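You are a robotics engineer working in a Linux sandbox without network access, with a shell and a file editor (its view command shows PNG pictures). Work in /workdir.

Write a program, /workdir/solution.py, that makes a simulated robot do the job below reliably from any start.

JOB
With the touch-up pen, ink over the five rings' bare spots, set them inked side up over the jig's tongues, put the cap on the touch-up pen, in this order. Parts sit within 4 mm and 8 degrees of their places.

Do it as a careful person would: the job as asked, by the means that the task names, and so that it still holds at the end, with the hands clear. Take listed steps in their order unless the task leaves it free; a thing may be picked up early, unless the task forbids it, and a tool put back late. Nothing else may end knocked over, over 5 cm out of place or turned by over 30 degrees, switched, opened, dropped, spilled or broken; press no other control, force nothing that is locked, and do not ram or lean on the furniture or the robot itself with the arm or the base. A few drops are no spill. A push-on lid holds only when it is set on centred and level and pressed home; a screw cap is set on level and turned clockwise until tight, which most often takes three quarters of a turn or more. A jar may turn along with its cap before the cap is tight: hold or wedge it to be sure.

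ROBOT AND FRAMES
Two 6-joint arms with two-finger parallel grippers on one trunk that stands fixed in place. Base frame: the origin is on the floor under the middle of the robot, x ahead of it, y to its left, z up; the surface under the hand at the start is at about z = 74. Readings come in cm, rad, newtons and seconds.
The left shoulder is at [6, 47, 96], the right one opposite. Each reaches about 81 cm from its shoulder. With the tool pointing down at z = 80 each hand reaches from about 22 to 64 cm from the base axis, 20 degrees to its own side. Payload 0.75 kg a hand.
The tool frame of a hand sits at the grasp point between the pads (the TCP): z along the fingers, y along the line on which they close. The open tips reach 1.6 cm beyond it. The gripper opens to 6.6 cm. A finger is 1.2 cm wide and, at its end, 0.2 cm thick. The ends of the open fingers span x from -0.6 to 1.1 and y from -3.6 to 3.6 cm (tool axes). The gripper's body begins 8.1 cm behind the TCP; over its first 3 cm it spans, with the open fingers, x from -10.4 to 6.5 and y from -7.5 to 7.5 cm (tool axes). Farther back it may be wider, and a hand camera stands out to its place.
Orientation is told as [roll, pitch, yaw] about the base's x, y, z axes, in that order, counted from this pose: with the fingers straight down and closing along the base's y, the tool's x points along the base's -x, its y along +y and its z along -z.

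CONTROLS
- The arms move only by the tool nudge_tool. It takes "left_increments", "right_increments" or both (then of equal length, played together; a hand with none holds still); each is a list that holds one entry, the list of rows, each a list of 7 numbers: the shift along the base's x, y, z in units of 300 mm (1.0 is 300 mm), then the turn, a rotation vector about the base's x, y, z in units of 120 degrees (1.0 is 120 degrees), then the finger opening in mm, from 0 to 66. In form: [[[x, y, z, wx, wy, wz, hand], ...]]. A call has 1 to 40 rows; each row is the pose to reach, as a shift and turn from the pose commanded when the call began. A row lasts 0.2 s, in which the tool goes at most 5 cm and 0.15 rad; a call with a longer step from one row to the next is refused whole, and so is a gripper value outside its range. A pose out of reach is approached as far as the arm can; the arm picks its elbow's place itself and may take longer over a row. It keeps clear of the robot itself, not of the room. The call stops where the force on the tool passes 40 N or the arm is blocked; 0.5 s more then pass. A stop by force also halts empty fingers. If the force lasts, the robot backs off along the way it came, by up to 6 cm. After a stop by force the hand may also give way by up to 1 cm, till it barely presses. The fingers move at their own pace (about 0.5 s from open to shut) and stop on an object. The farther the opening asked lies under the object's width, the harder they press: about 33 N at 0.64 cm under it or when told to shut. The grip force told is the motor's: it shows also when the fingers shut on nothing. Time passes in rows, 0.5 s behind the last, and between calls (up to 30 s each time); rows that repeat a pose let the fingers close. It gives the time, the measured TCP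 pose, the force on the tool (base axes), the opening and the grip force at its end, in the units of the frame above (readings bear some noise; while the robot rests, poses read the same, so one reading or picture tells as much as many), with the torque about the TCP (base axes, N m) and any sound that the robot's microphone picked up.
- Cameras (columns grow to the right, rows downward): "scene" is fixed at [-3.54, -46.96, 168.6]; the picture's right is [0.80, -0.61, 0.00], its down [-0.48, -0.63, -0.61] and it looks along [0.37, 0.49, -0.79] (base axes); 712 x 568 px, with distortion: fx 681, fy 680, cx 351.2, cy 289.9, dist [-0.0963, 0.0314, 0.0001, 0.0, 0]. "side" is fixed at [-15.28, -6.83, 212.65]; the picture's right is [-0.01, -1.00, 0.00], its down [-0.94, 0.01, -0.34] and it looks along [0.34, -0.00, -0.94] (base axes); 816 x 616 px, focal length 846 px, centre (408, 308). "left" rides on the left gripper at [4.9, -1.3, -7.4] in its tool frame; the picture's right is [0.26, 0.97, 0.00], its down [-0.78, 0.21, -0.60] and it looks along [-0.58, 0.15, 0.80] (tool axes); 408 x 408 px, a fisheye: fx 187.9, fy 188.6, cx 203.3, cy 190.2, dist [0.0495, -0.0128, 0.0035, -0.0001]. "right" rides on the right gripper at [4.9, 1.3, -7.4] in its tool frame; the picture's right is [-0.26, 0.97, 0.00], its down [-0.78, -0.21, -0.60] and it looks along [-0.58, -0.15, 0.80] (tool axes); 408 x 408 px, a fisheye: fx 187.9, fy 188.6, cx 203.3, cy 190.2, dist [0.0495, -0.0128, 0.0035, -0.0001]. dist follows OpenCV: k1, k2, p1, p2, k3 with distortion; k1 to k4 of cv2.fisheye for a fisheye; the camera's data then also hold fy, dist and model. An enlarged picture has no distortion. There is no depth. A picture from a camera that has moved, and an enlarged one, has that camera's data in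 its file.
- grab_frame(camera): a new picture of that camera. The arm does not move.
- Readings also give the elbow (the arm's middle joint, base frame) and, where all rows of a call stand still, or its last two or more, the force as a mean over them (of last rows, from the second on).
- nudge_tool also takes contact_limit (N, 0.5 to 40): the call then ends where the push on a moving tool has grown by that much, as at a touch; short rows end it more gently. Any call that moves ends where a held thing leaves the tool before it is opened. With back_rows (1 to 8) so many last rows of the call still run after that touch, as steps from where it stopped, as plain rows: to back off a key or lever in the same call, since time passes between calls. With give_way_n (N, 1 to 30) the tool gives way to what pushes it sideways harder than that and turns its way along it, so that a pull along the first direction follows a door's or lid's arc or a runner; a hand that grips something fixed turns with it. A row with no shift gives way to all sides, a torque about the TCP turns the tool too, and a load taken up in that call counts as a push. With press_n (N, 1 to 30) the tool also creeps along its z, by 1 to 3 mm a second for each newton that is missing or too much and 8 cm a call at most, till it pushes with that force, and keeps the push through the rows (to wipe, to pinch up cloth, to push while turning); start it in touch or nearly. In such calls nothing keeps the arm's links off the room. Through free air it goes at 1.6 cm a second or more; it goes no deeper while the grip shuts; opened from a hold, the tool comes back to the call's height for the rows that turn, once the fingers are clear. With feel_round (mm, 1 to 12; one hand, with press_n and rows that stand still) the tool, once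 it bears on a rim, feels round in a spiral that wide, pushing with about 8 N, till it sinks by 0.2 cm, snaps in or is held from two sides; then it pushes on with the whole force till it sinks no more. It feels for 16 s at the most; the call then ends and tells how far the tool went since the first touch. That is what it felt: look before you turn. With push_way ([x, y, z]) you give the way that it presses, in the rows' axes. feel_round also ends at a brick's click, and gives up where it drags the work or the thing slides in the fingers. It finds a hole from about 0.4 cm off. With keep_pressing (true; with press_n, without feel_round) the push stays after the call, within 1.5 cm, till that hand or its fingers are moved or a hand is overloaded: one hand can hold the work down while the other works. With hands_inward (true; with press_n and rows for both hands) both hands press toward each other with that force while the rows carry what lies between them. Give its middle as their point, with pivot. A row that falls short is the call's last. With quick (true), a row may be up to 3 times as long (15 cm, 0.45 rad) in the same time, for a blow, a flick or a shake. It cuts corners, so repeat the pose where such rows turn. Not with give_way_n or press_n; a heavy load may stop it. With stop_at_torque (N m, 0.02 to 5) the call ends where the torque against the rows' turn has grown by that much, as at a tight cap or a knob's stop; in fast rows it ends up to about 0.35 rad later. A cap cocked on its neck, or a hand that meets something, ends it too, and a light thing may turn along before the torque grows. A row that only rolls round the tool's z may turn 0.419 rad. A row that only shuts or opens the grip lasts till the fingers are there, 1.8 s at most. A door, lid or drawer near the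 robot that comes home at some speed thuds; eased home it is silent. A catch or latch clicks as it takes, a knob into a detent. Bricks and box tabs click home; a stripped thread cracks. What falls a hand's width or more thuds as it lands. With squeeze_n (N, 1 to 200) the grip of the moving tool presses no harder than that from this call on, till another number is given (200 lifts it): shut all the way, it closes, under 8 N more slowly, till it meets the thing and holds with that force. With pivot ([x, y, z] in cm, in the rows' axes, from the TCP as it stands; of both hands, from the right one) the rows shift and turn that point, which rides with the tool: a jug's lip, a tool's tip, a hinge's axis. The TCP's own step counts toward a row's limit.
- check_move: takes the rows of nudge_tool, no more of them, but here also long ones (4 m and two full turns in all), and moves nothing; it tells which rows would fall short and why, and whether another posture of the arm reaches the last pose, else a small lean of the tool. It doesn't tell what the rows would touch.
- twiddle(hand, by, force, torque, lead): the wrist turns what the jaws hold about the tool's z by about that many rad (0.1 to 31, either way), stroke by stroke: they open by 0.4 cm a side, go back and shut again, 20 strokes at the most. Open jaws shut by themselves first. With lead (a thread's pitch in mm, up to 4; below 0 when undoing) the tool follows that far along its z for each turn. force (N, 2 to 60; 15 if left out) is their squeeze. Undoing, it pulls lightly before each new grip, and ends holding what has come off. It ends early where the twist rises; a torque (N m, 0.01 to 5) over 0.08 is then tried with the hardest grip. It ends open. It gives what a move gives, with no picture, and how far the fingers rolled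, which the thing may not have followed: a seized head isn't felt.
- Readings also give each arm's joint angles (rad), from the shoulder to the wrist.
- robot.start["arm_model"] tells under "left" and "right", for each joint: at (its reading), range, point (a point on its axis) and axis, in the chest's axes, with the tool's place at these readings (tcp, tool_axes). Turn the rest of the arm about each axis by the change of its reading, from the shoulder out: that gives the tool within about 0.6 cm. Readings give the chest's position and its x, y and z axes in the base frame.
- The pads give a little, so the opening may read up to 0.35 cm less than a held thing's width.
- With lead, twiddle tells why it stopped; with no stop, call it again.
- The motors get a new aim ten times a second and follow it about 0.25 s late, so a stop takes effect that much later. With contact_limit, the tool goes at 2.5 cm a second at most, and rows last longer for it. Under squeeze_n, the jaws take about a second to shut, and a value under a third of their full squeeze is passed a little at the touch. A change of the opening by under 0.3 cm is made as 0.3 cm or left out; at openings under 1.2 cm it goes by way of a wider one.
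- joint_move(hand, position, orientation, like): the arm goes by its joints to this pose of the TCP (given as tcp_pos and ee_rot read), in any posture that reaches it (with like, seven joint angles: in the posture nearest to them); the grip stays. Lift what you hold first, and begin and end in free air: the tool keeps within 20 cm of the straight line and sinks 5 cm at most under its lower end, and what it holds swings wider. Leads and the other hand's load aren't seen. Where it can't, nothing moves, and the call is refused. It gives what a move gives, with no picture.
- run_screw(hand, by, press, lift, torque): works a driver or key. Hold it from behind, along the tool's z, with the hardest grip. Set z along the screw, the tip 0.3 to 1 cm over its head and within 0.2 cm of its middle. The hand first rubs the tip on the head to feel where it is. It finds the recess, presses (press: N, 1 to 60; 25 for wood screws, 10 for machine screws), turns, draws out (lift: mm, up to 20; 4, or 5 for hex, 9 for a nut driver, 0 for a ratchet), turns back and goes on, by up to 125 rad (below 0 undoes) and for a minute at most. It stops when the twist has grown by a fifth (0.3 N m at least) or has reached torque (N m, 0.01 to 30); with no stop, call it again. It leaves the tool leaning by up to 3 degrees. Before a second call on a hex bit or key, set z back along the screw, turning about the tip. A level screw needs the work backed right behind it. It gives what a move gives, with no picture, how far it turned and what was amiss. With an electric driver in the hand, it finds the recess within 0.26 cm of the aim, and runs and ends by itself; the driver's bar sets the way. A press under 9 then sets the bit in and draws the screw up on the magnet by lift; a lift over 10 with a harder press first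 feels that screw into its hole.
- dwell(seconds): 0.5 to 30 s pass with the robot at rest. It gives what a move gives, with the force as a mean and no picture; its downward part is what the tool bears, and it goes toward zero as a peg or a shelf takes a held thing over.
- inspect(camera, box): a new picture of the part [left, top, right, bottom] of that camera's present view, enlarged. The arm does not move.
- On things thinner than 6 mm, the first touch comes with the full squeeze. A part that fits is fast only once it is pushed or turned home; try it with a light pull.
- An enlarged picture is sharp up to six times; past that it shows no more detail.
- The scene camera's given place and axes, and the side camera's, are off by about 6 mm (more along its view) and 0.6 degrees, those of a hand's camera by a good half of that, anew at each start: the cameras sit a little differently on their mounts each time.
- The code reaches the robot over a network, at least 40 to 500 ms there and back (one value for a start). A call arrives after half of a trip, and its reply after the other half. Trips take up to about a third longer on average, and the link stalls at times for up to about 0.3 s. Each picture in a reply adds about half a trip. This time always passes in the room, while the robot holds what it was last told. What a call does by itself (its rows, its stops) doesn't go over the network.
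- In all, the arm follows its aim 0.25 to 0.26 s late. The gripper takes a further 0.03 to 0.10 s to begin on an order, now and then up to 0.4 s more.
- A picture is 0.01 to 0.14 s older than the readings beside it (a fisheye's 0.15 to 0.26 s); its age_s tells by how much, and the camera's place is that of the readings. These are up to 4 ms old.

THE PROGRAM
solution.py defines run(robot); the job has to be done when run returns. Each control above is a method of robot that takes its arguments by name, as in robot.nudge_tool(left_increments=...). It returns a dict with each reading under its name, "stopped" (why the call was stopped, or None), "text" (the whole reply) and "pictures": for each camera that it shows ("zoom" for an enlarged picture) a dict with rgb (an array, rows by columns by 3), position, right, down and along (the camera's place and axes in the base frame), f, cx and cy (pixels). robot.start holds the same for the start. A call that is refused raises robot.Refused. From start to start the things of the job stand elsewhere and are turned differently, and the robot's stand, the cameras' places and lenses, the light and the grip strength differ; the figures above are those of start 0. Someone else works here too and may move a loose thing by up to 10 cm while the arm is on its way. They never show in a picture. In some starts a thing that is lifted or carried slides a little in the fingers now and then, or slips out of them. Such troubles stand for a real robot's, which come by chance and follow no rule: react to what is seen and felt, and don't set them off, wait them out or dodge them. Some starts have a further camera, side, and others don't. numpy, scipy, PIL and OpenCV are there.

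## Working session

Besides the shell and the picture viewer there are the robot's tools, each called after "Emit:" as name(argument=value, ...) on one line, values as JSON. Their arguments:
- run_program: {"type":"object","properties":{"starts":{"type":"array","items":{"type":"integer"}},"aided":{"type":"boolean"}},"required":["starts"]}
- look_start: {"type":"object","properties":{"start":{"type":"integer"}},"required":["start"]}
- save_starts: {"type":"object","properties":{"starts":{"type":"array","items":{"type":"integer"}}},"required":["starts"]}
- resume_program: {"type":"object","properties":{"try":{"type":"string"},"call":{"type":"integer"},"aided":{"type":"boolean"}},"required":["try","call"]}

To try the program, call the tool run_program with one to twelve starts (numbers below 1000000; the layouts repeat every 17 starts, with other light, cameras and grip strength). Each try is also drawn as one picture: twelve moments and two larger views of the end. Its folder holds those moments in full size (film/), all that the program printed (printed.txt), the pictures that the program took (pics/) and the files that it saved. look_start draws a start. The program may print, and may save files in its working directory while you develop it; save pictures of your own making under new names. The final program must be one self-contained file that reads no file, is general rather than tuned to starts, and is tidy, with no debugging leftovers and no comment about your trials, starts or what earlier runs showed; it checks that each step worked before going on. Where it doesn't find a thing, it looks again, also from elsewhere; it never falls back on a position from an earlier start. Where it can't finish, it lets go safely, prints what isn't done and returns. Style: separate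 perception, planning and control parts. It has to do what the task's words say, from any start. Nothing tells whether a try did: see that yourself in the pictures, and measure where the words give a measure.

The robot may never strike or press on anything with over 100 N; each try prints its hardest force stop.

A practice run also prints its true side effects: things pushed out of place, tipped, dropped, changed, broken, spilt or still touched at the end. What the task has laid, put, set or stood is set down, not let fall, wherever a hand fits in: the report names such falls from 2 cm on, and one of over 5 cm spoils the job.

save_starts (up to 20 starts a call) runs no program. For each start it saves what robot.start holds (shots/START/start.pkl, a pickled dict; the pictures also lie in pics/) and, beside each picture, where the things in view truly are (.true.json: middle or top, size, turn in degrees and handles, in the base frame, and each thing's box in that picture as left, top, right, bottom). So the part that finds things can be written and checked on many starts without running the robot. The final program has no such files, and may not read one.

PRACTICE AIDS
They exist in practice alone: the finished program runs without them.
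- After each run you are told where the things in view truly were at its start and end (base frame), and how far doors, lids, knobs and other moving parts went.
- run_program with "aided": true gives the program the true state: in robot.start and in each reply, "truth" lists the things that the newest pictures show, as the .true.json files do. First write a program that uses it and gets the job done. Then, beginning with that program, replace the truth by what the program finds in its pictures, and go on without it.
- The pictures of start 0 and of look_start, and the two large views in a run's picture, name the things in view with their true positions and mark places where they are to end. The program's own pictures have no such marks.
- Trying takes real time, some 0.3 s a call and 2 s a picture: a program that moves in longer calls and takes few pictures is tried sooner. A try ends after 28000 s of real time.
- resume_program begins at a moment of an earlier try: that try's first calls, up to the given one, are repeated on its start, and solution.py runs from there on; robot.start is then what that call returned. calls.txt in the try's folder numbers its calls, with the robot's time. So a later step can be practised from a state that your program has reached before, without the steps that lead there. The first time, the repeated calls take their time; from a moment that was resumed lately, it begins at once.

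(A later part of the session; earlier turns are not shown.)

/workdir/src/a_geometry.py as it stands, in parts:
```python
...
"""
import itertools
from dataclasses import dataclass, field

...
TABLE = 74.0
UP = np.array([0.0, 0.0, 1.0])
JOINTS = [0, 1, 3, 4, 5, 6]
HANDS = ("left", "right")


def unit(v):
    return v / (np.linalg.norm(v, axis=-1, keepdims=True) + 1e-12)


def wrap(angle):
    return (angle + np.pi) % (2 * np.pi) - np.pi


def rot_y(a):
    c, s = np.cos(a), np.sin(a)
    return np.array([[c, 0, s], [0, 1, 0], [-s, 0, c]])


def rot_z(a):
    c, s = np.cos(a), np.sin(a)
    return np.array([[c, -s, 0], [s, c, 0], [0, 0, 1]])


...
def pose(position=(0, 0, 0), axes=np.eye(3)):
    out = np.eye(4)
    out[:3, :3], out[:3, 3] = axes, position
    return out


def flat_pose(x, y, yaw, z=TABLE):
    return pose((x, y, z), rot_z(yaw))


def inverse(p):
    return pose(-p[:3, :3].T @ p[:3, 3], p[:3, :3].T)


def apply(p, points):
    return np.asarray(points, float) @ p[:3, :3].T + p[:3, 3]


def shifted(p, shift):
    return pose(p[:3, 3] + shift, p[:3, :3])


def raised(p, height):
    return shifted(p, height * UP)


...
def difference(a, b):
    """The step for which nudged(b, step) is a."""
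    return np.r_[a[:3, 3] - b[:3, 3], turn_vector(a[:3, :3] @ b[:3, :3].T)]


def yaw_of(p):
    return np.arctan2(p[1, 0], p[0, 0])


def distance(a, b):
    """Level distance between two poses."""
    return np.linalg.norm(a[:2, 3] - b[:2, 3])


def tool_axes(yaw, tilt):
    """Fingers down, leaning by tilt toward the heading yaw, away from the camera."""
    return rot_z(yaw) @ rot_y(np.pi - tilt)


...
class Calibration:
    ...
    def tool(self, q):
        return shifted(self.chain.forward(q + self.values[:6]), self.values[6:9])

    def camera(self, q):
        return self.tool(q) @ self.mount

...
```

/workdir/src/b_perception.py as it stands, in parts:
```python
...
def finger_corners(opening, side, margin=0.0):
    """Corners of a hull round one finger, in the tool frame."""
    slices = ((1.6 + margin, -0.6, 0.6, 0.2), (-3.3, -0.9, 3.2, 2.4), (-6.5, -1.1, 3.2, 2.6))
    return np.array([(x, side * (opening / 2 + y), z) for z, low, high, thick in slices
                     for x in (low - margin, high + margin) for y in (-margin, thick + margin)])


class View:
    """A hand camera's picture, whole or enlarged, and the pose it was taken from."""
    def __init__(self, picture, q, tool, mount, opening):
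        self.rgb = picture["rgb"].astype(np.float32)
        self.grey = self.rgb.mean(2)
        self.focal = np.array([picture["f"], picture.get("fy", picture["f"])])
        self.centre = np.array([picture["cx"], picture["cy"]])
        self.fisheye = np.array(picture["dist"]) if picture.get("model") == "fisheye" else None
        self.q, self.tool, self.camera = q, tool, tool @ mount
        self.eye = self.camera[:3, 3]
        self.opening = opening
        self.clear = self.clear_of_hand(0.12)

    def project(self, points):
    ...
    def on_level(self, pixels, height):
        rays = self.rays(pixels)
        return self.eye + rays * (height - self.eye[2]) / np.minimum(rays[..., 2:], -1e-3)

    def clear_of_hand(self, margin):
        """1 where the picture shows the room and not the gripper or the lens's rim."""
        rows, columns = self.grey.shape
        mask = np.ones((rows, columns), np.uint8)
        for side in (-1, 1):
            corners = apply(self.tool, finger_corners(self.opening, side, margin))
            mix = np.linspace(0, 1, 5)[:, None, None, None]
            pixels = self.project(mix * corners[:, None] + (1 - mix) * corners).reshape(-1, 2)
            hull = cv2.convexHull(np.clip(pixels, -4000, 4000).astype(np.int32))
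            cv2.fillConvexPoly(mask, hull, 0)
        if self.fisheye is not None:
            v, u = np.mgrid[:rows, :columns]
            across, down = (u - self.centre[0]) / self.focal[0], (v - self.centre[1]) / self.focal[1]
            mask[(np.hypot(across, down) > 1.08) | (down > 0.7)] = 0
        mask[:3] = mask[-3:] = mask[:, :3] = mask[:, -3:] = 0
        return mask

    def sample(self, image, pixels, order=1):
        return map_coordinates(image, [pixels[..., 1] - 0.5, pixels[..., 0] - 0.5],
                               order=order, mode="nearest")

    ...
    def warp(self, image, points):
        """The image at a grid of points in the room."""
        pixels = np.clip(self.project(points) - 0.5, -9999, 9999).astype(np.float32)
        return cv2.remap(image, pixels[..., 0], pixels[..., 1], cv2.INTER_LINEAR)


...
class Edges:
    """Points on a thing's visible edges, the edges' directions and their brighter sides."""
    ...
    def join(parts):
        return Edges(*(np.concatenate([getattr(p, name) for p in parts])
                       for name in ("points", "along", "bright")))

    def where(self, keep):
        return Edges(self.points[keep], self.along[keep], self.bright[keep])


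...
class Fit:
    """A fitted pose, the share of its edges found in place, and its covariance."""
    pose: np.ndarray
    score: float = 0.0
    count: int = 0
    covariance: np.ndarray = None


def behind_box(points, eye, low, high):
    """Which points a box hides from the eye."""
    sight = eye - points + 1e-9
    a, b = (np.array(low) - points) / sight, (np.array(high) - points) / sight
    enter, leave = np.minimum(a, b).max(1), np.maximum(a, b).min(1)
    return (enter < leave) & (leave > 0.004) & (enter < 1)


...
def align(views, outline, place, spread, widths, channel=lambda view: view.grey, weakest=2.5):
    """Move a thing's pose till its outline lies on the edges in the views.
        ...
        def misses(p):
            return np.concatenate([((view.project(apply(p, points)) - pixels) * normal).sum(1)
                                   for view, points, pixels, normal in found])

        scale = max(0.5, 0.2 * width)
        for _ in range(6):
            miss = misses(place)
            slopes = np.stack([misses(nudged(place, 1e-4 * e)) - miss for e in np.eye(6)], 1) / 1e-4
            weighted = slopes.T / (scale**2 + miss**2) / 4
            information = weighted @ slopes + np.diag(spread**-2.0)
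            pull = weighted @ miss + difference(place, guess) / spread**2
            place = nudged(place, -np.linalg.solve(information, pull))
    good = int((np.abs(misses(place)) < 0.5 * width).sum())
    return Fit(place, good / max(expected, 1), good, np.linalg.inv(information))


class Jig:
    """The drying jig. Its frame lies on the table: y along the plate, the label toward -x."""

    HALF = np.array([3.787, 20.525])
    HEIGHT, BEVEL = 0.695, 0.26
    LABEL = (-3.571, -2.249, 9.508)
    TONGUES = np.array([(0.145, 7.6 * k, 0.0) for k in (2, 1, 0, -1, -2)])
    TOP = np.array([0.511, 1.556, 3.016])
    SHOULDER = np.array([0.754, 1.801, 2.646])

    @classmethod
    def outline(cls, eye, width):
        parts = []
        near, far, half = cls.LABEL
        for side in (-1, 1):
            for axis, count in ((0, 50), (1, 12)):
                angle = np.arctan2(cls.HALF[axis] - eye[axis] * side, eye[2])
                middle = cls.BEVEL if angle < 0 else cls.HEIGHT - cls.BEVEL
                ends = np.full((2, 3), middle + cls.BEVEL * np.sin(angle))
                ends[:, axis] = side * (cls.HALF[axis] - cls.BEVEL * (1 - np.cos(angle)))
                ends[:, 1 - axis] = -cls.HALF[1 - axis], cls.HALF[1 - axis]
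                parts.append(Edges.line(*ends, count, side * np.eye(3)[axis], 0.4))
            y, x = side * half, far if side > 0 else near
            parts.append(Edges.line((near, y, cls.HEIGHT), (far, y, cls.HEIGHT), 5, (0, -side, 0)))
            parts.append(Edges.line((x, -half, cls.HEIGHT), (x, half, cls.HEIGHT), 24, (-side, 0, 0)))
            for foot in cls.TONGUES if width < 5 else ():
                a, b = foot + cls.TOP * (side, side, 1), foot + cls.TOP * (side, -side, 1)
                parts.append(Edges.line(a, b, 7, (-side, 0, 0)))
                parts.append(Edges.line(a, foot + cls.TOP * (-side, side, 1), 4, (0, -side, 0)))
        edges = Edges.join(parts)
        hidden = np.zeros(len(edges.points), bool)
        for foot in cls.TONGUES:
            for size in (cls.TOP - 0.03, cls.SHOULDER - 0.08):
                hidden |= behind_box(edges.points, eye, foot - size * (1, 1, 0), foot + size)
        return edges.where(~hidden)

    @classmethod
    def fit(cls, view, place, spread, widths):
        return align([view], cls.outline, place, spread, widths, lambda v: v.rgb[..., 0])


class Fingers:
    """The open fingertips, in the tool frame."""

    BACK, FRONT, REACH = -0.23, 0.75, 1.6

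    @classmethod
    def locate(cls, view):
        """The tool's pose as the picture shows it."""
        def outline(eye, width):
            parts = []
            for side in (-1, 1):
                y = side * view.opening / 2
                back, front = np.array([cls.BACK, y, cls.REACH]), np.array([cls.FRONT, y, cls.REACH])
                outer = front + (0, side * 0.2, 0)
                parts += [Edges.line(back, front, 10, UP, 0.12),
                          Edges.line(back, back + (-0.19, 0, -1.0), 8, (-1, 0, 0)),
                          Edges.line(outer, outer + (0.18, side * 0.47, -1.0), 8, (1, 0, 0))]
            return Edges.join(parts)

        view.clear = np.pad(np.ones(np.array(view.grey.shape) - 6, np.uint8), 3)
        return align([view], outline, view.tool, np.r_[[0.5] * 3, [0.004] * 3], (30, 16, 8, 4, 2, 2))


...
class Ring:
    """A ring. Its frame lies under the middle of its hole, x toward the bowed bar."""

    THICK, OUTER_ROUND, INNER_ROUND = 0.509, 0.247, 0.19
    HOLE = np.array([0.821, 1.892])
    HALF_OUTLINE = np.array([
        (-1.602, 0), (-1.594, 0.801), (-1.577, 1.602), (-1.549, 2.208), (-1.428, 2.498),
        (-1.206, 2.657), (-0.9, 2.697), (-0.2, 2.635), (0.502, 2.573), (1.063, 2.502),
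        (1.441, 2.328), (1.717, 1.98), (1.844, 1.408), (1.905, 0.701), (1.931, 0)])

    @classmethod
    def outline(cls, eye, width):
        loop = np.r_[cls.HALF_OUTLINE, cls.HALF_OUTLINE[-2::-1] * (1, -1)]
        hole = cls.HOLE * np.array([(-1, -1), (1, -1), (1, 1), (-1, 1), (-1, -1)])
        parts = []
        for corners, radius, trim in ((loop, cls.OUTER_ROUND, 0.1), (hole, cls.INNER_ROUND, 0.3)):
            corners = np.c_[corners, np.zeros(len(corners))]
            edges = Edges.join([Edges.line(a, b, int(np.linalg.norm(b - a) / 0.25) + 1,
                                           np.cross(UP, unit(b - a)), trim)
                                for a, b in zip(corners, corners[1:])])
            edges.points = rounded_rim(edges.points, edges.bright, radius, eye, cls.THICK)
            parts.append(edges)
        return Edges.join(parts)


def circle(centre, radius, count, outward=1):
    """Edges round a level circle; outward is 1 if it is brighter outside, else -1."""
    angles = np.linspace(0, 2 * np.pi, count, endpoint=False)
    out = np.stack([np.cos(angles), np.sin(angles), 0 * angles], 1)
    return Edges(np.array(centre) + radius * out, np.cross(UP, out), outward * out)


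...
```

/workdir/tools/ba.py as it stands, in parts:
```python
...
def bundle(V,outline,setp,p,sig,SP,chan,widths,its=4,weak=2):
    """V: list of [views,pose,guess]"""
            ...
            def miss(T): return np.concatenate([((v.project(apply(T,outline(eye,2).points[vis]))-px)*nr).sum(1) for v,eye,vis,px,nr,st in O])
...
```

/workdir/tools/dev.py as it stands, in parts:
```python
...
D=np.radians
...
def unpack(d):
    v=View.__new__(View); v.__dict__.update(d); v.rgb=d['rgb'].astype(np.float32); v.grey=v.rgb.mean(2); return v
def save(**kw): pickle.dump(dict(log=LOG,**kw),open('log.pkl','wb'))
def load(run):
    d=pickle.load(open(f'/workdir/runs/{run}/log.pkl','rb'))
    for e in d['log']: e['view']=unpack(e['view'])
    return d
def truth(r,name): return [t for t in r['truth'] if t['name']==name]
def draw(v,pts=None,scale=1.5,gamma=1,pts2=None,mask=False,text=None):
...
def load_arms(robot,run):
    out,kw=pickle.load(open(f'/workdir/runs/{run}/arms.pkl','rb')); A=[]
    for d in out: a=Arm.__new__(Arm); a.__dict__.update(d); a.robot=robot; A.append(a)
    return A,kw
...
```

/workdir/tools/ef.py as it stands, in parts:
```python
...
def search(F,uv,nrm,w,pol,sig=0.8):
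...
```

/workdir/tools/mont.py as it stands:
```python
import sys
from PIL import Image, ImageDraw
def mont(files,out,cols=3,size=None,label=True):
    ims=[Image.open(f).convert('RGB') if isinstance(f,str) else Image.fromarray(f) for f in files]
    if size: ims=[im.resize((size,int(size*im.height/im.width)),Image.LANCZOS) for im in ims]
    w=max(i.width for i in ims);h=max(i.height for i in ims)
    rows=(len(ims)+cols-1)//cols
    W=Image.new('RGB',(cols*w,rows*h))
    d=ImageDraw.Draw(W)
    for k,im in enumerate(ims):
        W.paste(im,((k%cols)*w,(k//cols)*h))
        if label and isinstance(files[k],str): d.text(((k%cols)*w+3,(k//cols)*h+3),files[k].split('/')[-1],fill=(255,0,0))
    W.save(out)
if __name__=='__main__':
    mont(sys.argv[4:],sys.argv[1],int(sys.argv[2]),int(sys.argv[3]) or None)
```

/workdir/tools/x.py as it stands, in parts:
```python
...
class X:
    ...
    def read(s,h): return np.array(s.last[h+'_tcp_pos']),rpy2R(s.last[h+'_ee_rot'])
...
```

View /tmp/m.png

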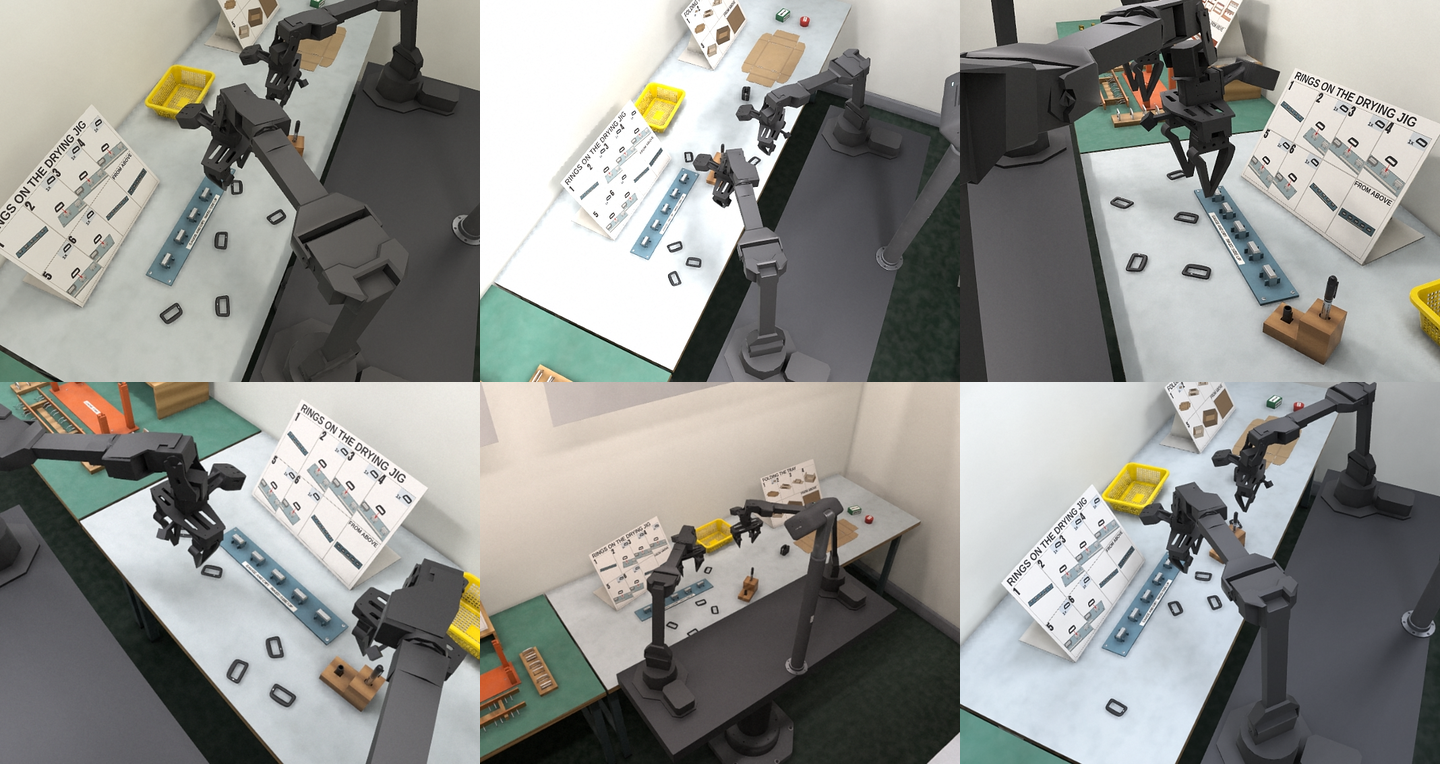

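```bash
cd /workdir; python - <<'E'
s=open('src/b_perception.py').read()
a=s.index("def circle(centre")
s=s[:a]
s=s.replace("slices = ((1.6 + margin, -0.6, 0.6, 0.2), (-3.3, -0.9, 3.2, 2.4), (-6.5, -1.1, 3.2, 2.6))",
 "slices = ((1.6 + margin, -0.3, 0.8, 0.2), (-3.3, -1.1, 3.0, 2.4), (-6.5, -1.3, 3.2, 2.6))")
s=s.replace('''        self.q, self.tool, self.camera = q, tool, tool @ mount
        self.eye = self.camera[:3, 3]
        self.opening = opening
        self.clear = self.clear_of_hand(0.12)
''','''        self.q, self.tool, self.mount, self.opening = q, tool, mount, opening
        self.camera = tool @ mount
        self.clear = self.inside_lens()
        for side in (-1, 1):
            self.clear[self.cover(apply(tool, finger_corners(opening, side, 0.12)))] = 0

    @property
    def eye(self):
        return self.camera[:3, 3]

    def seen_from(self, tool, mount=None):
        """The same picture with another idea of where it was taken."""
        view = copy.copy(self)
        view.tool, view.mount = tool, self.mount if mount is None else mount
        view.camera = tool @ view.mount
        return view

    def without(self, corners):
        """The same picture with the hull of some points left out."""
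        view = copy.copy(self)
        view.clear = self.clear * ~self.cover(corners)
        return view
''')
a=s.index("    def clear_of_hand"); b=s.index("    def sample(self")
s=s[:a]+'''    def cover(self, corners):
        """Which pixels the hull of some points covers."""
        mix = np.linspace(0, 1, 5)[:, None, None, None]
        pixels = self.project(mix * corners[:, None] + (1 - mix) * corners).reshape(-1, 2)
        hull = cv2.convexHull(np.clip(pixels, -4000, 4000).astype(np.int32))
        return cv2.fillConvexPoly(np.zeros(self.grey.shape, np.uint8), hull, 1) > 0

    def inside_lens(self):
        """1 where the picture shows neither the lens's rim nor the gripper's body."""
        mask = np.pad(np.ones(np.array(self.grey.shape) - 6, np.uint8), 3)
        if self.fisheye is not None:
            v, u = np.indices(mask.shape)
            across, down = (u - self.centre[0]) / self.focal[0], (v - self.centre[1]) / self.focal[1]
            mask[(np.hypot(across, down) > 1.08) | (down > 0.7)] = 0
        return mask

'''+s[b:]
s=s.replace("view.clear = np.pad(np.ones(np.array(view.grey.shape) - 6, np.uint8), 3)\n","view = copy.copy(view)\n        view.clear = view.inside_lens()\n")
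s=s.replace('''class Jig:''','''def search(view, image, shape, height, yaws, step, share=0.97):
    """Level poses at which a flat dark shape matches the picture, with their match, best first.

    shape(x, y) tells which points are dark and which are to be compared at all.
    """
    reach = 1.4 * (view.eye[2] - height)
    low = np.maximum(view.eye[:2] - reach, WORK_AREA[0])
    high = np.minimum(view.eye[:2] + reach, WORK_AREA[1])
    if (high - low).min() < 8:
        return []
    x, y = np.meshgrid(np.arange(low[0], high[0], step), np.arange(low[1], high[1], step))
    grid = np.stack([x, y, np.full_like(x, height)], -1)
    valid = view.warp(view.clear.astype(np.float32), grid) > 0.99
    if valid.sum() < 200:
        return []
    blur = 0.4 * step * view.focal[0] / (view.eye[2] - height)
    flat = view.warp(cv2.GaussianBlur(image, (0, 0), blur), grid)
    dark = (1 - flat / np.percentile(flat[valid], 75)) * valid
    u, v = np.meshgrid(*[np.arange(-96, 97) * step] * 2)
    matches = []
    for yaw in yaws:
        inside, compared = shape(np.cos(yaw) * u + np.sin(yaw) * v, np.cos(yaw) * v - np.sin(yaw) * u)
        box = np.ix_(compared.any(1), compared.any(0))

        def total(picture, mask):
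            return cv2.filter2D(picture.astype(np.float32), -1, mask[box].astype(np.float32),
                                borderType=cv2.BORDER_CONSTANT)

        count, ones = np.maximum(total(valid, compared), 1), total(valid, inside)
        mean = total(dark, compared) / count
        variance = np.maximum(total(dark**2, compared) - count * mean**2, 0) + count * 0.06**2
        scale = np.sqrt(np.maximum(ones - ones**2 / count, 1) * variance)
        matches.append((total(dark, inside) - ones * mean) / scale * (count > share * compared.sum()))
    best, which = np.max(matches, 0), np.argmax(matches, 0)
    peaks = (best >= cv2.dilate(best, np.ones((21, 21)))) & (best > 0.45)
    found = [(m, flat_pose(*p[:2], yaws[k])) for m, p, k in zip(best[peaks], grid[peaks], which[peaks])]
    return sorted(found, key=lambda entry: -entry[0])


class Jig:''')
s=s.replace('''    @classmethod
    def fit(cls, view, place, spread, widths):
        return align([view], cls.outline, place, spread, widths, lambda v: v.rgb[..., 0])
''','''    @classmethod
    def shape(cls, x, y):
        near, far, half = cls.LABEL
        label = (x > near) & (x < far) & (np.abs(y) < half)
        plate, surround = ((np.abs(x) < cls.HALF[0] + rim) & (np.abs(y) < cls.HALF[1] + rim) for rim in (0, 2))
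        return plate & ~label, surround

    @classmethod
    def fit(cls, view, place, spread, widths):
        return align([view], cls.outline, place, spread, widths, lambda v: v.rgb[..., 0])

    @classmethod
    def detect(cls, view):
        yaws = np.radians(np.arange(-30, 31, 3))
        found = search(view, view.rgb[..., 0], cls.shape, TABLE + cls.HEIGHT, yaws, 0.4, 0.8)
        fits = [cls.fit(view, place, np.r_[[3] * 3, [0.1] * 3], (14, 10, 6, 4, 2.5, 2))
                for _, place in found[:3]]
        return max(fits + [Fit(None)], key=lambda fit: fit.score)
''')
s=s.replace('''    @classmethod
    def outline(cls, eye, width):
        loop =''','''    SPOTS = np.array([(1.4, -0.5), (0.05, 2.25), (-1.2, -0.95), (0.15, -2.35), (-1.22, 0.7)])
    CORNERS = np.array(list(itertools.product((-1.6, 1.9), (-2.7, 2.7), (0, THICK))))

    @classmethod
    def outline(cls, eye, width):
        loop =''').replace("(1.931, 0)])\n\n    SPOTS","(1.931, 0)])\n    SPOTS")
s=s.rstrip()+'''

    @classmethod
    def shape(cls, x, y):
        outer, surround = ((np.abs(x) / (1.8 + rim))**4 + (np.abs(y) / (2.75 + rim))**4 < 1 for rim in (0, 0.8))
        return outer & ((np.abs(x) > 0.75) | (np.abs(y) > 1.8)), surround

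    @classmethod
    def fit(cls, view, place, slack=0.5):
        """Fit a ring that lies level, about slack from the given pose."""
        pixels = slack * view.focal[0] / np.linalg.norm(view.eye - place[:3, 3])
        widths = [w for w in (32, 20, 12, 7, 4) if w < 1.3 * pixels] + [2.5, 2]
        return align([view], cls.outline, place, np.r_[slack, slack, 0.2, 0.01, 0.01, slack / 4], widths)

    @classmethod
    def detect(cls, view, height=TABLE):
        """Fits of all rings in the picture, each turned the way that suits its bowed bar."""
        fits = []
        yaws = np.radians(np.arange(0, 180, 12))
        for _, place in search(view, view.grey, cls.shape, height + cls.THICK / 2, yaws, 0.2)[:8]:
            ways = [raised(place, height - TABLE) @ pose(axes=rot_z(a)) @ pose((-0.15, 0, 0)) for a in (0, np.pi)]
            fits.append(min((cls.fit(view, way, 0.35) for way in ways), key=lambda fit: fit.misfit))
        return [fit for fit in fits if fit.score > 0.7]

    @classmethod
    def bare_metal(cls, view, place):
        """Points of the ring's top that show bright, in its frame, and the area each stands for."""
        step = 0.025
        x, y = np.meshgrid(np.arange(-2.6, 2.9, step), np.arange(-3.6, 3.6, step))
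        local = np.stack([x, y, np.full_like(x, cls.THICK)], -1)
        loop = np.r_[cls.HALF_OUTLINE, cls.HALF_OUTLINE[-2::-1] * (1, -1)]
        body = cv2.fillPoly(np.zeros(x.shape, np.uint8), [np.int32((loop - local[0, 0, :2]) / step + 0.5)], 1)
        around = cv2.distanceTransform(1 - body, cv2.DIST_L2, 3) * step > 0.6
        body[(np.abs(x) < cls.HOLE[0]) & (np.abs(y) < cls.HOLE[1])] = 0
        top = cv2.distanceTransform(body, cv2.DIST_L2, 5) * step > 0.14
        grid = apply(place, local)
        grey, seen = view.warp(view.grey, grid), view.warp(view.clear, grid) > 0
        if not (top & seen).any() or not (around & seen).any():
            return local[:0, 0], step**2
        coating, table = np.median(grey[top & seen]), np.median(grey[around & seen])
        return local[top & seen & (grey > coating + 0.5 * (table - coating))], step**2


def woodiness(view):
    """How much redder than blue each pixel is, whatever its brightness."""
    red, blue = view.rgb[..., 0], view.rgb[..., 2]
    return 200 * (red - blue) / (red + blue + 30)


class Holder:
    """The wooden pen holder. Its frame lies under its middle, x toward the high end."""

    HALF = np.array([5.5, 2.985])
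    STEP, HIGH, LOW = 0.51, 6.63, 2.2
    HOLE, SOCKET = np.array([3.0, 0, 0.6]), np.array([-3.0, 0, 0.5])
    BLOCKS = np.array([[(-HALF[0], -HALF[1], 0), (*HALF, LOW)], [(STEP, -HALF[1], 0), (*HALF, HIGH)]])

    @classmethod
    def outline(cls, eye, width):
        length, half = cls.HALF
        side_view = np.array([(-length, 0, 0), (length, 0, 0), (length, 0, cls.HIGH),
                              (cls.STEP, 0, cls.HIGH), (cls.STEP, 0, cls.LOW), (-length, 0, cls.LOW)])
        across = np.array([0, 1.0, 0])
        normals = np.cross(across, unit(np.roll(side_view, -1, 0) - side_view))
        parts = []
        for k, (a, b) in enumerate(zip(side_view, np.roll(side_view, -1, 0))):
            lines = [(a - half * across, a + half * across, normals[k - 1])]
            lines += [(a + s * half * across, b + s * half * across, s * across) for s in (-1, 1)]
            for start, end, other in lines:
                if (normals[k] @ (eye - start)) * (other @ (eye - start)) < 0:
                    parts.append(Edges.line(start, end, 16, -normals[k] - other, 0.3))
        edges = Edges.join(parts)
        on_wood = [behind_box(edges.points, toward, low + 0.03, high - 0.03)
                   for low, high in cls.BLOCKS for toward in (eye, 2 * edges.points - eye)]
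        return edges.where(~np.any(on_wood, axis=0))

    @classmethod
    def fit(cls, view, place, slack=0.5):
        pixels = slack * view.focal[0] / np.linalg.norm(view.eye - place[:3, 3])
        widths = [w for w in (32, 20, 12, 7, 4) if w < 1.3 * pixels] + [2.5, 2]
        spread = np.r_[slack, slack, 0.2, 0.005, 0.005, slack / 6]
        return align([view], cls.outline, place, spread, widths, woodiness, 1.5)

    @classmethod
    def detect(cls, view):
        """The best fit among the wood-coloured patches in the picture."""
        tone = cv2.GaussianBlur(woodiness(view), (0, 0), 1.2)
        wood = (tone > np.median(tone[view.clear > 0]) + 25) & (view.clear > 0)
        count, labels, stats, middles = cv2.connectedComponentsWithStats(wood.astype(np.uint8))
        fits = [Fit(None)]
        for k in range(1, count):
            middle = view.on_level(middles[k], TABLE + 2.8)
            area = stats[k, cv2.CC_STAT_AREA] * (np.linalg.norm(middle - view.eye) / view.focal[0])**2
            if not (30 < area < 160 and in_work_area(middle)):
                continue
            patch, guesses = labels == k, []
            for yaw in np.radians(np.arange(0, 360, 15)):
                place = flat_pose(*middle[:2], yaw) @ pose((-1, 0, 0))
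                cover = np.any([view.cover(apply(place, box_corners(*b))) for b in cls.BLOCKS], 0) & (view.clear > 0)
                guesses.append(((cover & patch).sum() / (cover | patch).sum(), place))
            guesses.sort(key=lambda guess: -guess[0])
            fits += [cls.fit(view, place, 1.3) for overlap, place in guesses[:4] if overlap > 0.5]
        return max(fits, key=lambda fit: fit.score)

    @classmethod
    def holds(cls, view, place, foot, heights):
        """Whether something black stands over the hole or the socket at these heights."""
        line = apply(place, foot + np.linspace(*heights, 12)[:, None] * UP)
        top = apply(place, [(x, y, cls.HIGH) for x in (1.2, 3, 4.8) for y in (-2.2, 2.2)])
        red = view.rgb[..., 0]
        return np.median(view.sample(red, view.project(line))) < 0.55 * np.median(view.sample(red, view.project(top)))


class Pen:
    """The touch-up pen. Its frame lies at the nib's end, z toward the rear."""

    LENGTH, RADIUS, BALL = 14.1, 0.585, 0.16
    NIB = np.array([0, 0, BALL])
    NOSE = np.array([(0.2, 0.163), (0.7, 0.2), (1.0, 0.32), (1.5, 0.41), (2.0, 0.45), (2.6, 0.45)])
    BAND = (3.27, 3.49)
    CORNERS = np.array([(r * np.cos(a), r * np.sin(a), z) for a in np.arange(8) * np.pi / 4
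                        for r, z in ((0.2, -0.02), (0.26, 0.6), (0.52, 1.6), (0.7, 3.2), (0.75, 9.0))])

    @classmethod
    def outline(cls, eye, width):
        facing, off = unit(eye * (1, 1, 0)), np.linalg.norm(eye[:2])
        across = np.cross(UP, facing)

        def outward(angles):
            return np.cos(angles)[:, None] * facing + np.sin(angles)[:, None] * across

        sight = unit(eye - cls.NIB)
        angles = np.linspace(-1.3, 1.3, 14)[:, None]
        out = np.cos(angles) * np.cross(sight, across) * np.sign(np.cross(across, sight)[2]) + np.sin(angles) * across
        parts = [Edges(cls.NIB + cls.BALL * out, np.cross(sight, out), out)]
        for z, radius, bright, count in ((cls.NOSE[1, 0], cls.NOSE[1, 1], 1, 8),
                                         (cls.BAND[0], cls.RADIUS, -1, 16), (cls.BAND[1], cls.RADIUS, 1, 16)):
            out = outward(np.linspace(-1.1, 1.1, count))
            parts.append(Edges(radius * out + z * UP, np.cross(UP, out), np.tile(bright * UP, (count, 1))))
        barrel = np.array([(cls.BAND[1] + 0.2, cls.RADIUS), (6.5, cls.RADIUS)])
        for profile in (cls.NOSE, barrel):
            for (z0, r0), (z1, r1) in zip(profile, profile[1:]):
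                cosine = (r0 + (r1 - r0) / (z1 - z0) * (eye[2] - z0)) / off
                for out in outward(np.arccos(cosine) * np.array([-1, 1])) if abs(cosine) < 0.9 else ():
                    parts.append(Edges.line(r0 * out + z0 * UP, r1 * out + z1 * UP, int((z1 - z0) / 0.2) + 2,
                                            out * (z1 <= cls.NOSE[1, 0]), 0.08))
        return Edges.join(parts)

    @classmethod
    def in_fingers(cls, lean, slide, aside=0.0):
        """The pen's pose in the tool frame when it leans so far from the fingers' direction."""
        axes = rot_y(lean + np.pi)
        return pose(axes @ (aside, 0, -slide), axes)

    @classmethod
    def track(cls, view, grip, slack=0.3):
        """Fit the held pen in the tool frame, about slack from the given pose."""
        view = view.seen_from(np.eye(4))
        pixels = slack * view.focal[0] / 14
        widths = [w for w in (32, 20, 12, 7, 4) if w < 1.3 * pixels] + [2.5, 2]
        return align([view], cls.outline, grip, np.r_[slack, slack / 2, slack, 0.015, slack / 8, 1e-4], widths, weakest=1.5)

    @classmethod
    def detect_held(cls, view, lean):
        """Search the plane between the fingers for the black nib and band."""
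        local = view.seen_from(np.eye(4))
        grey = np.log(cv2.GaussianBlur(view.grey, (0, 0), view.focal[0] / 300) + 10)
        band = np.mean(cls.BAND)
        marks = np.array([(0, 0, 0.35), (0, 0, 1.3), (0, 0, -0.5), (0, 0.5, 0.3), (0, -0.5, 0.3)]
                         + [(-0.55, y, band + z) for z in (0, -0.55, 0.55) for y in (-0.2, 0.2)])
        grips = [cls.in_fingers(lean + a, slide, aside) for a in np.radians(np.arange(-30, 31, 0.75))
                 for slide in np.arange(5, 12.5, 0.12) for aside in (-0.6, 0, 0.6)]
        values = local.sample(grey, local.project(np.array([apply(g, marks) for g in grips])))
        nib = values[:, 1:5].min(1) - values[:, 0]
        stripe = values[:, 7:].min(1) - values[:, 5:7].max(1)
        order = np.argsort(-(np.minimum(nib, 0.7) + np.minimum(stripe, 0.7) + 0.2 * (nib + stripe)))
        return max((cls.track(view, grips[k], 0.5) for k in order[:24:4]), key=lambda fit: fit.score)
'''
s=s.replace('''    count: int = 0
    covariance''','''    count: int = 0
    misfit: float = np.inf
    covariance''').replace('"""A fitted pose, the share of its edges found in place, and its covariance."""','"""A fitted pose, the share and number of its edges found in place, and how well they fit."""')
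s=s.replace('''    good = int((np.abs(misses(place)) < 0.5 * width).sum())
    return Fit(place, good / max(expected, 1), good, np.linalg.inv(information))''','''    miss = np.minimum(np.abs(misses(place)), width)
    good = int((miss < 0.5 * width).sum())
    misfit = (miss.sum() + width * (expected - len(miss))) / expected
    return Fit(place, good / expected, good, misfit, np.linalg.inv(information))''')
open('src/b_perception.py','w').write(s)
s=open('src/a_geometry.py').read()
s=s.replace("import itertools\n","import copy\nimport itertools\n")
s=s.replace('HANDS = ("left", "right")\n','HANDS = ("left", "right")\nWORK_AREA = np.array([(17.0, -56.0), (76.0, 62.0)])\n')
s=s.replace('''def tool_axes(yaw''','''def box_corners(low, high):
    return np.array(list(itertools.product(*zip(low, high))), float)


def in_work_area(point):
    return bool(np.all((point[:2] > WORK_AREA[0]) & (point[:2] < WORK_AREA[1])))


def tool_axes(yaw''')
open('src/a_geometry.py','w').write(s)
s=open('tools/dev.py').read()
s=s.replace("v=View.__new__(View); v.__dict__.update(d);","v=View.__new__(View); v.__dict__.update(d); v.__dict__.pop('eye',None); v.mount=inverse(v.tool)@v.camera;")
open('tools/dev.py','w').write(s)
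E
cat > /tmp/t5.py <<'E'
import sys,time; sys.path.insert(0,'/workdir/tools')
from dev import *
import json
for s in map(int,sys.argv[1:]):
    d=load(f'015_start{s}'); S=d['start']; (L,R),kw=load_arms(None,f'015_start{s}')
    rings=[flat_pose(*t['centre'][:2],D(t['yaw']+90))@pose((-.2,0,0)) for t in truth(S,'coated ring')]; t=truth(S,'pen holder')[0]; H=flat_pose(*t['centre'][:2],D(t['yaw']))
    for k,e in enumerate(d['log']):
        if e['tag']!='cal' or k%2: continue
        a=L if e['hand']=='left' else R; v0=e['view']; v=v0.seen_from(a.model.tool(v0.q),a.model.mount)
        t0=time.time(); j=Jig.detect(v0); t1=time.time(); F=Ring.detect(v); t2=time.time(); h=Holder.detect(v); t3=time.time()
        o=[]
        for f in F:
            r=min(rings,key=lambda r:distance(r,f.pose)); o.append('%.2f:%.1f/%d'%(f.score,distance(r,f.pose),np.degrees(wrap(yaw_of(r)-yaw_of(f.pose)))))
        print(s,k,'J %.2f'%j.score,'%.1f'%distance(j.pose,kw['jig']) if j.score else '','H %.2f'%h.score,'%.1f/%d'%(distance(h.pose,H),np.degrees(wrap(yaw_of(H)-yaw_of(h.pose)))) if h.score else '',' '.join(o),'t %.1f %.1f %.1f'%(t1-t0,t2-t1,t3-t2))
E
python /tmp/t5.py 0 3 13
```

```text
0 0 J 0.45 8.9 H 0.00  1.00:0.1/0 1.00:0.1/0 1.00:0.1/0 t 0.2 0.5 0.0
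0 2 J 0.94 0.1 H 0.00  1.00:0.1/0 1.00:0.1/0 t 0.2 0.4 0.0
0 4 J 0.00  H 0.00  1.00:0.2/0 t 0.2 0.4 0.0
0 6 J 0.43 9.5 H 0.00  1.00:0.1/0 t 0.2 0.4 0.0
0 8 J 0.00  H 0.00   t 0.1 0.3 0.0
0 16 J 0.53 6.5 H 0.84 0.4/0 1.00:0.1/0 1.00:0.2/0 1.00:0.2/0 t 0.2 0.5 0.1
0 18 J 0.93 0.1 H 0.89 0.4/178 1.00:0.2/0 t 0.2 0.2 0.1
0 20 J 0.28 22.5 H 0.50 27.6/-14 1.00:0.1/0 t 0.2 0.4 0.1
0 22 J 0.45 9.8 H 0.00  1.00:0.2/0 1.00:0.1/0 t 0.2 0.5 0.0
0 24 J 0.00  H 0.00   t 0.1 0.2 0.0
3 0 J 0.70 7.4 H 0.00  1.00:0.1/0 t 0.2 0.5 0.0
3 2 J 0.95 0.2 H 0.00  1.00:0.1/0 1.00:0.1/0 t 0.2 0.4 0.0
3 4 J 0.00  H 0.00  1.00:0.1/0 t 0.2 0.4 0.0
3 6 J 0.53 8.7 H 0.00  1.00:0.0/0 1.00:0.1/0 t 0.2 0.4 0.0
3 8 J 0.00  H 0.00   t 0.1 0.3 0.0
3 18 J 0.58 5.9 H 0.00  1.00:0.1/0 t 0.2 0.4 0.0
3 20 J 0.95 0.1 H 0.00   t 0.2 0.3 0.0
3 22 J 0.35 10.4 H 0.28 2.6/-1 1.00:0.2/0 t 0.2 0.4 0.1
3 24 J 0.00  H 0.00   t 0.1 0.3 0.0
3 26 J 0.00  H 0.00  1.00:0.1/0 t 0.1 0.4 0.0
13 0 J 0.66 8.5 H 0.00  1.00:0.1/0 1.00:0.2/0 1.00:0.1/0 t 0.2 0.4 0.0
13 2 J 0.92 0.3 H 0.00  1.00:0.2/0 t 0.2 0.4 0.0
13 4 J 0.00  H 0.00  1.00:0.1/0 t 0.2 0.4 0.0
13 6 J 0.40 9.5 H 0.00  1.00:0.0/0 t 0.2 0.4 0.0
13 8 J 0.00  H 0.00   t 0.1 0.3 0.0
13 18 J 0.40 10.6 H 0.97 0.2/0 1.00:0.2/0 1.00:0.2/0 1.00:0.2/0 t 0.2 0.4 0.1
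13 20 J 0.54 2.6 H 0.99 0.3/0 1.00:0.2/0 t 0.2 0.3 0.1
13 22 J 0.24 14.6 H 0.95 0.2/0 1.00:0.2/0 t 0.2 0.4 0.1
13 24 J 0.00  H 0.88 31.1/101 1.00:0.1/0 t 0.1 0.3 0.1
13 26 J 0.00  H 0.27 2.2/107 1.00:0.1/0 1.00:0.2/0 0.84:0.2/0 t 0.1 0.4 0.1
```

```bash
cd /workdir; cat > /tmp/t6.py <<'E'
import sys,time; sys.path.insert(0,'/workdir/tools')
from ba import *
from mont import mont
V=[];ims=[]
for run in('012_start0','013_start0','014_start0'):
    d=load(run)
    for k,e in enumerate(d['log']):
        v=e['view']
        if run[2]=='2' and k not in(23,24,25): continue
        if run[2]!='2' and k>5: continue
        t0=time.time(); f=Pen.detect_held(v,D(30)); l=v.seen_from(np.eye(4))
        print(run,k,e['tag'],'f%.0f'%v.focal[0],round(f.score,2),f.count,f.pose[:3,3],np.degrees(np.arctan2(-f.pose[0,2],-f.pose[2,2])).round(1),np.degrees(f.pose[1,2]).round(1),np.sqrt(np.diag(f.covariance)).round(3)[:3] if f.count else '','%.1f'%(time.time()-t0))
        if f.score>.5 and v.focal[0]>400:
            V.append([[l],f.pose,f.pose]); ims.append(draw(l,apply(f.pose,Pen.outline(apply(inverse(f.pose),l.eye),2).points),1.3,.7))
mont(ims[:3],'/tmp/m.png',3)
E
rm -f /tmp/m.png; python /tmp/t6.py
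```

```text
012_start0 23 held f188 0.87 98 [3.91 0.06 7.25] 28.8 0.1 [0.03 0.03 0.22] 0.2
012_start0 24 held f572 0.8 89 [3.97 0.1  6.86] 28.8 -0.0 [0.01 0.01 0.08] 0.2
012_start0 25 held f916 0.74 70 [3.98 0.1  6.88] 28.9 -0.1 [0.01 0.01 0.09] 0.3
013_start0 0 hover f862 0.38 28 [ 5.43 -0.04  3.6 ] 47.3 0.4 [0.01 0.01 0.07] 0.3
013_start0 1 hover f1181 0.37 7 [-0.52  0.05  5.09] 0.1 -0.2 [0.26 0.05 0.44] 0.2
013_start0 2 down3 f890 0.7 65 [4.01 0.08 6.95] 29.7 -0.0 [0.01 0.01 0.09] 0.3
013_start0 3 down3 f1183 0.45 9 [-0.59  0.06  5.21] 0.4 -0.1 [0.26 0.05 0.43] 0.2
013_start0 4 down6 f882 0.79 73 [4.02 0.08 6.96] 30.0 -0.0 [0.01 0.01 0.09] 0.3
013_start0 5 down6 f1185 0.42 8 [-0.43  0.07  4.95] 1.8 -0.6 [0.26 0.05 0.43] 0.2
014_start0 0 marks f568 0.61 11 [ 4.89 -0.09  4.  ] 51.0 0.0 [0.02 0.05 0.44] 0.2
014_start0 1 ring f851 0.35 26 [5.46 0.1  4.77] 52.5 0.3 [0.01 0.01 0.1 ] 0.3
014_start0 2 ring f844 0.24 16 [7.45 0.08 4.17] 54.7 0.2 [0.05 0.01 0.07] 0.3
014_start0 3 ring f842 0.38 36 [ 4.21 -0.09  8.52] 25.7 0.9 [0.01 0.01 0.16] 0.3
014_start0 4 ring f832 0.3 29 [ 4.22 -0.1   8.99] 23.7 1.0 [0.01 0.01 0.18] 0.3
014_start0 5 ring f828 0.38 38 [ 4.21 -0.14  9.2 ] 22.0 0.1 [0.01 0.01 0.15] 0.3
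```

View /tmp/m.png

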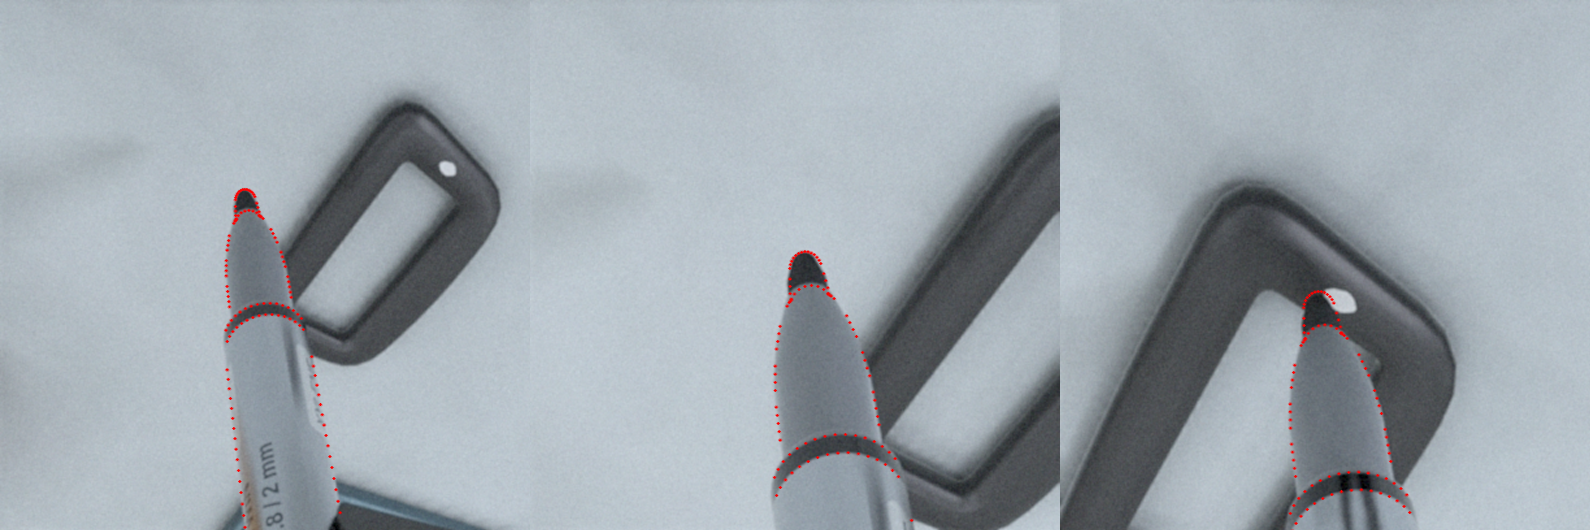

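```bash
cd /workdir; cat > /tmp/t7.py <<'E'
import sys,time; sys.path.insert(0,'/workdir/tools')
from ba import *
from mont import mont
d=load('012_start0')['log']; e=load('013_start0')['log']
G=Pen.in_fingers(D(29),8.33); G[:3,3]=(4.05,.08,7.3)
V=[]
def nibfix(v):
    l=v.seen_from(np.eye(4)); f=Pen.detect_held(v,D(30)); T=f.pose; r=T[:3,3]-l.eye; T=shifted(T,r*(7.3-T[2,3])/r[2]); return [[l],T,T]
V=[nibfix(v) for v in (d[24]['view'],d[25]['view'],e[2]['view'],e[4]['view'])]
W=d[25]['view'].tool@V[1][1]
oline=Edges.line
def setp(p):
    Pen.BALL=p[0]; Pen.NIB=np.array([0,0,p[0]]); Pen.NOSE=np.array([(.2,p[1]),(p[2],p[3]),(1.0,p[4]),(1.5,p[5]),(2.0,p[6]),(2.6,p[7])]); Pen.BAND=(p[8],p[9]); Pen.RADIUS=p[10]
for k in(26,27):
    v=d[k]['view']; f=align([v],Pen.outline,W,np.r_[.4,.4,.4,.03,.03,.001],(20,12,7,4,2.5,2),weakest=1.5); print(f.score,difference(f.pose,W))
    # move along the ray back to the triangulated depth
    T=f.pose; r=unit(T[:3,3]-v.eye); T=shifted(T,r*(r@(W[:3,3]-T[:3,3]))); V.append([[v],T,T])
p=bundle(V,Pen.outline,setp,np.array([.16,.163,.71,.2,.32,.41,.45,.45,3.27,3.49,.585]),[.1]*11,np.r_[.03,.03,.03,.02,.02,.001],lambda v:v.grey,(4,2.5,2),5,1.5)
for w in V: print(difference(w[1],w[2]))
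for v in (d[23]['view'],d[24]['view'],d[25]['view'],e[2]['view'],e[4]['view']): f=Pen.detect_held(v,D(30)); print(f.score,f.pose[:3,3],np.degrees(np.arctan2(-f.pose[0,2],-f.pose[2,2])))
ims=[]
for w in (V[1],V[5]):
    l=w[0][0]; im=draw(l,apply(w[1],Pen.outline(apply(inverse(w[1]),l.eye),2).points),3,.7); u=(l.project(apply(w[1],(0,0,1.9)))*3).astype(int); ims.append(im[max(u[1]-270,0):u[1]+270,u[0]-170:u[0]+170])
mont(ims,'/tmp/m.png',3)
E
rm -f /tmp/m.png; python /tmp/t7.py
```

```text
0.9682539682539683 [-0.29  0.06 -0.1  -0.02  0.01 -0.  ]
0.9603174603174603 [-0.33  0.3  -0.03 -0.02  0.01 -0.  ]
0.695 [0.147, 0.167, 0.74, 0.221, 0.318, 0.416, 0.458, 0.449, 3.309, 3.528, 0.594]
0.439 [0.142, 0.168, 0.748, 0.232, 0.317, 0.418, 0.462, 0.45, 3.316, 3.534, 0.597]
0.352 [0.139, 0.167, 0.75, 0.238, 0.316, 0.42, 0.464, 0.451, 3.318, 3.536, 0.599]
0.315 [0.138, 0.166, 0.749, 0.24, 0.315, 0.421, 0.465, 0.452, 3.317, 3.535, 0.6]
0.311 [0.138, 0.166, 0.747, 0.241, 0.315, 0.421, 0.465, 0.453, 3.316, 3.534, 0.6]
[ 0.01 -0.01 -0.01  0.    0.02 -0.  ]
[ 0.02 -0.01 -0.01  0.    0.02 -0.  ]
[-0.01 -0.01 -0.01  0.    0.01 -0.  ]
[-0.   -0.   -0.   -0.    0.01  0.  ]
[-0.   -0.   -0.01 -0.01 -0.   -0.  ]
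[ 0.    0.   -0.01 -0.   -0.    0.  ]
0.8938053097345132 [3.9  0.03 7.6 ] 29.362673286657532
0.9369369369369369 [3.97 0.07 7.18] 29.44978586187662
0.9473684210526315 [3.98 0.06 7.27] 29.76757138074483
0.8817204301075269 [3.99 0.05 7.19] 29.675813104970544
0.8586956521739131 [4.01 0.05 7.36] 30.655782121905478
```

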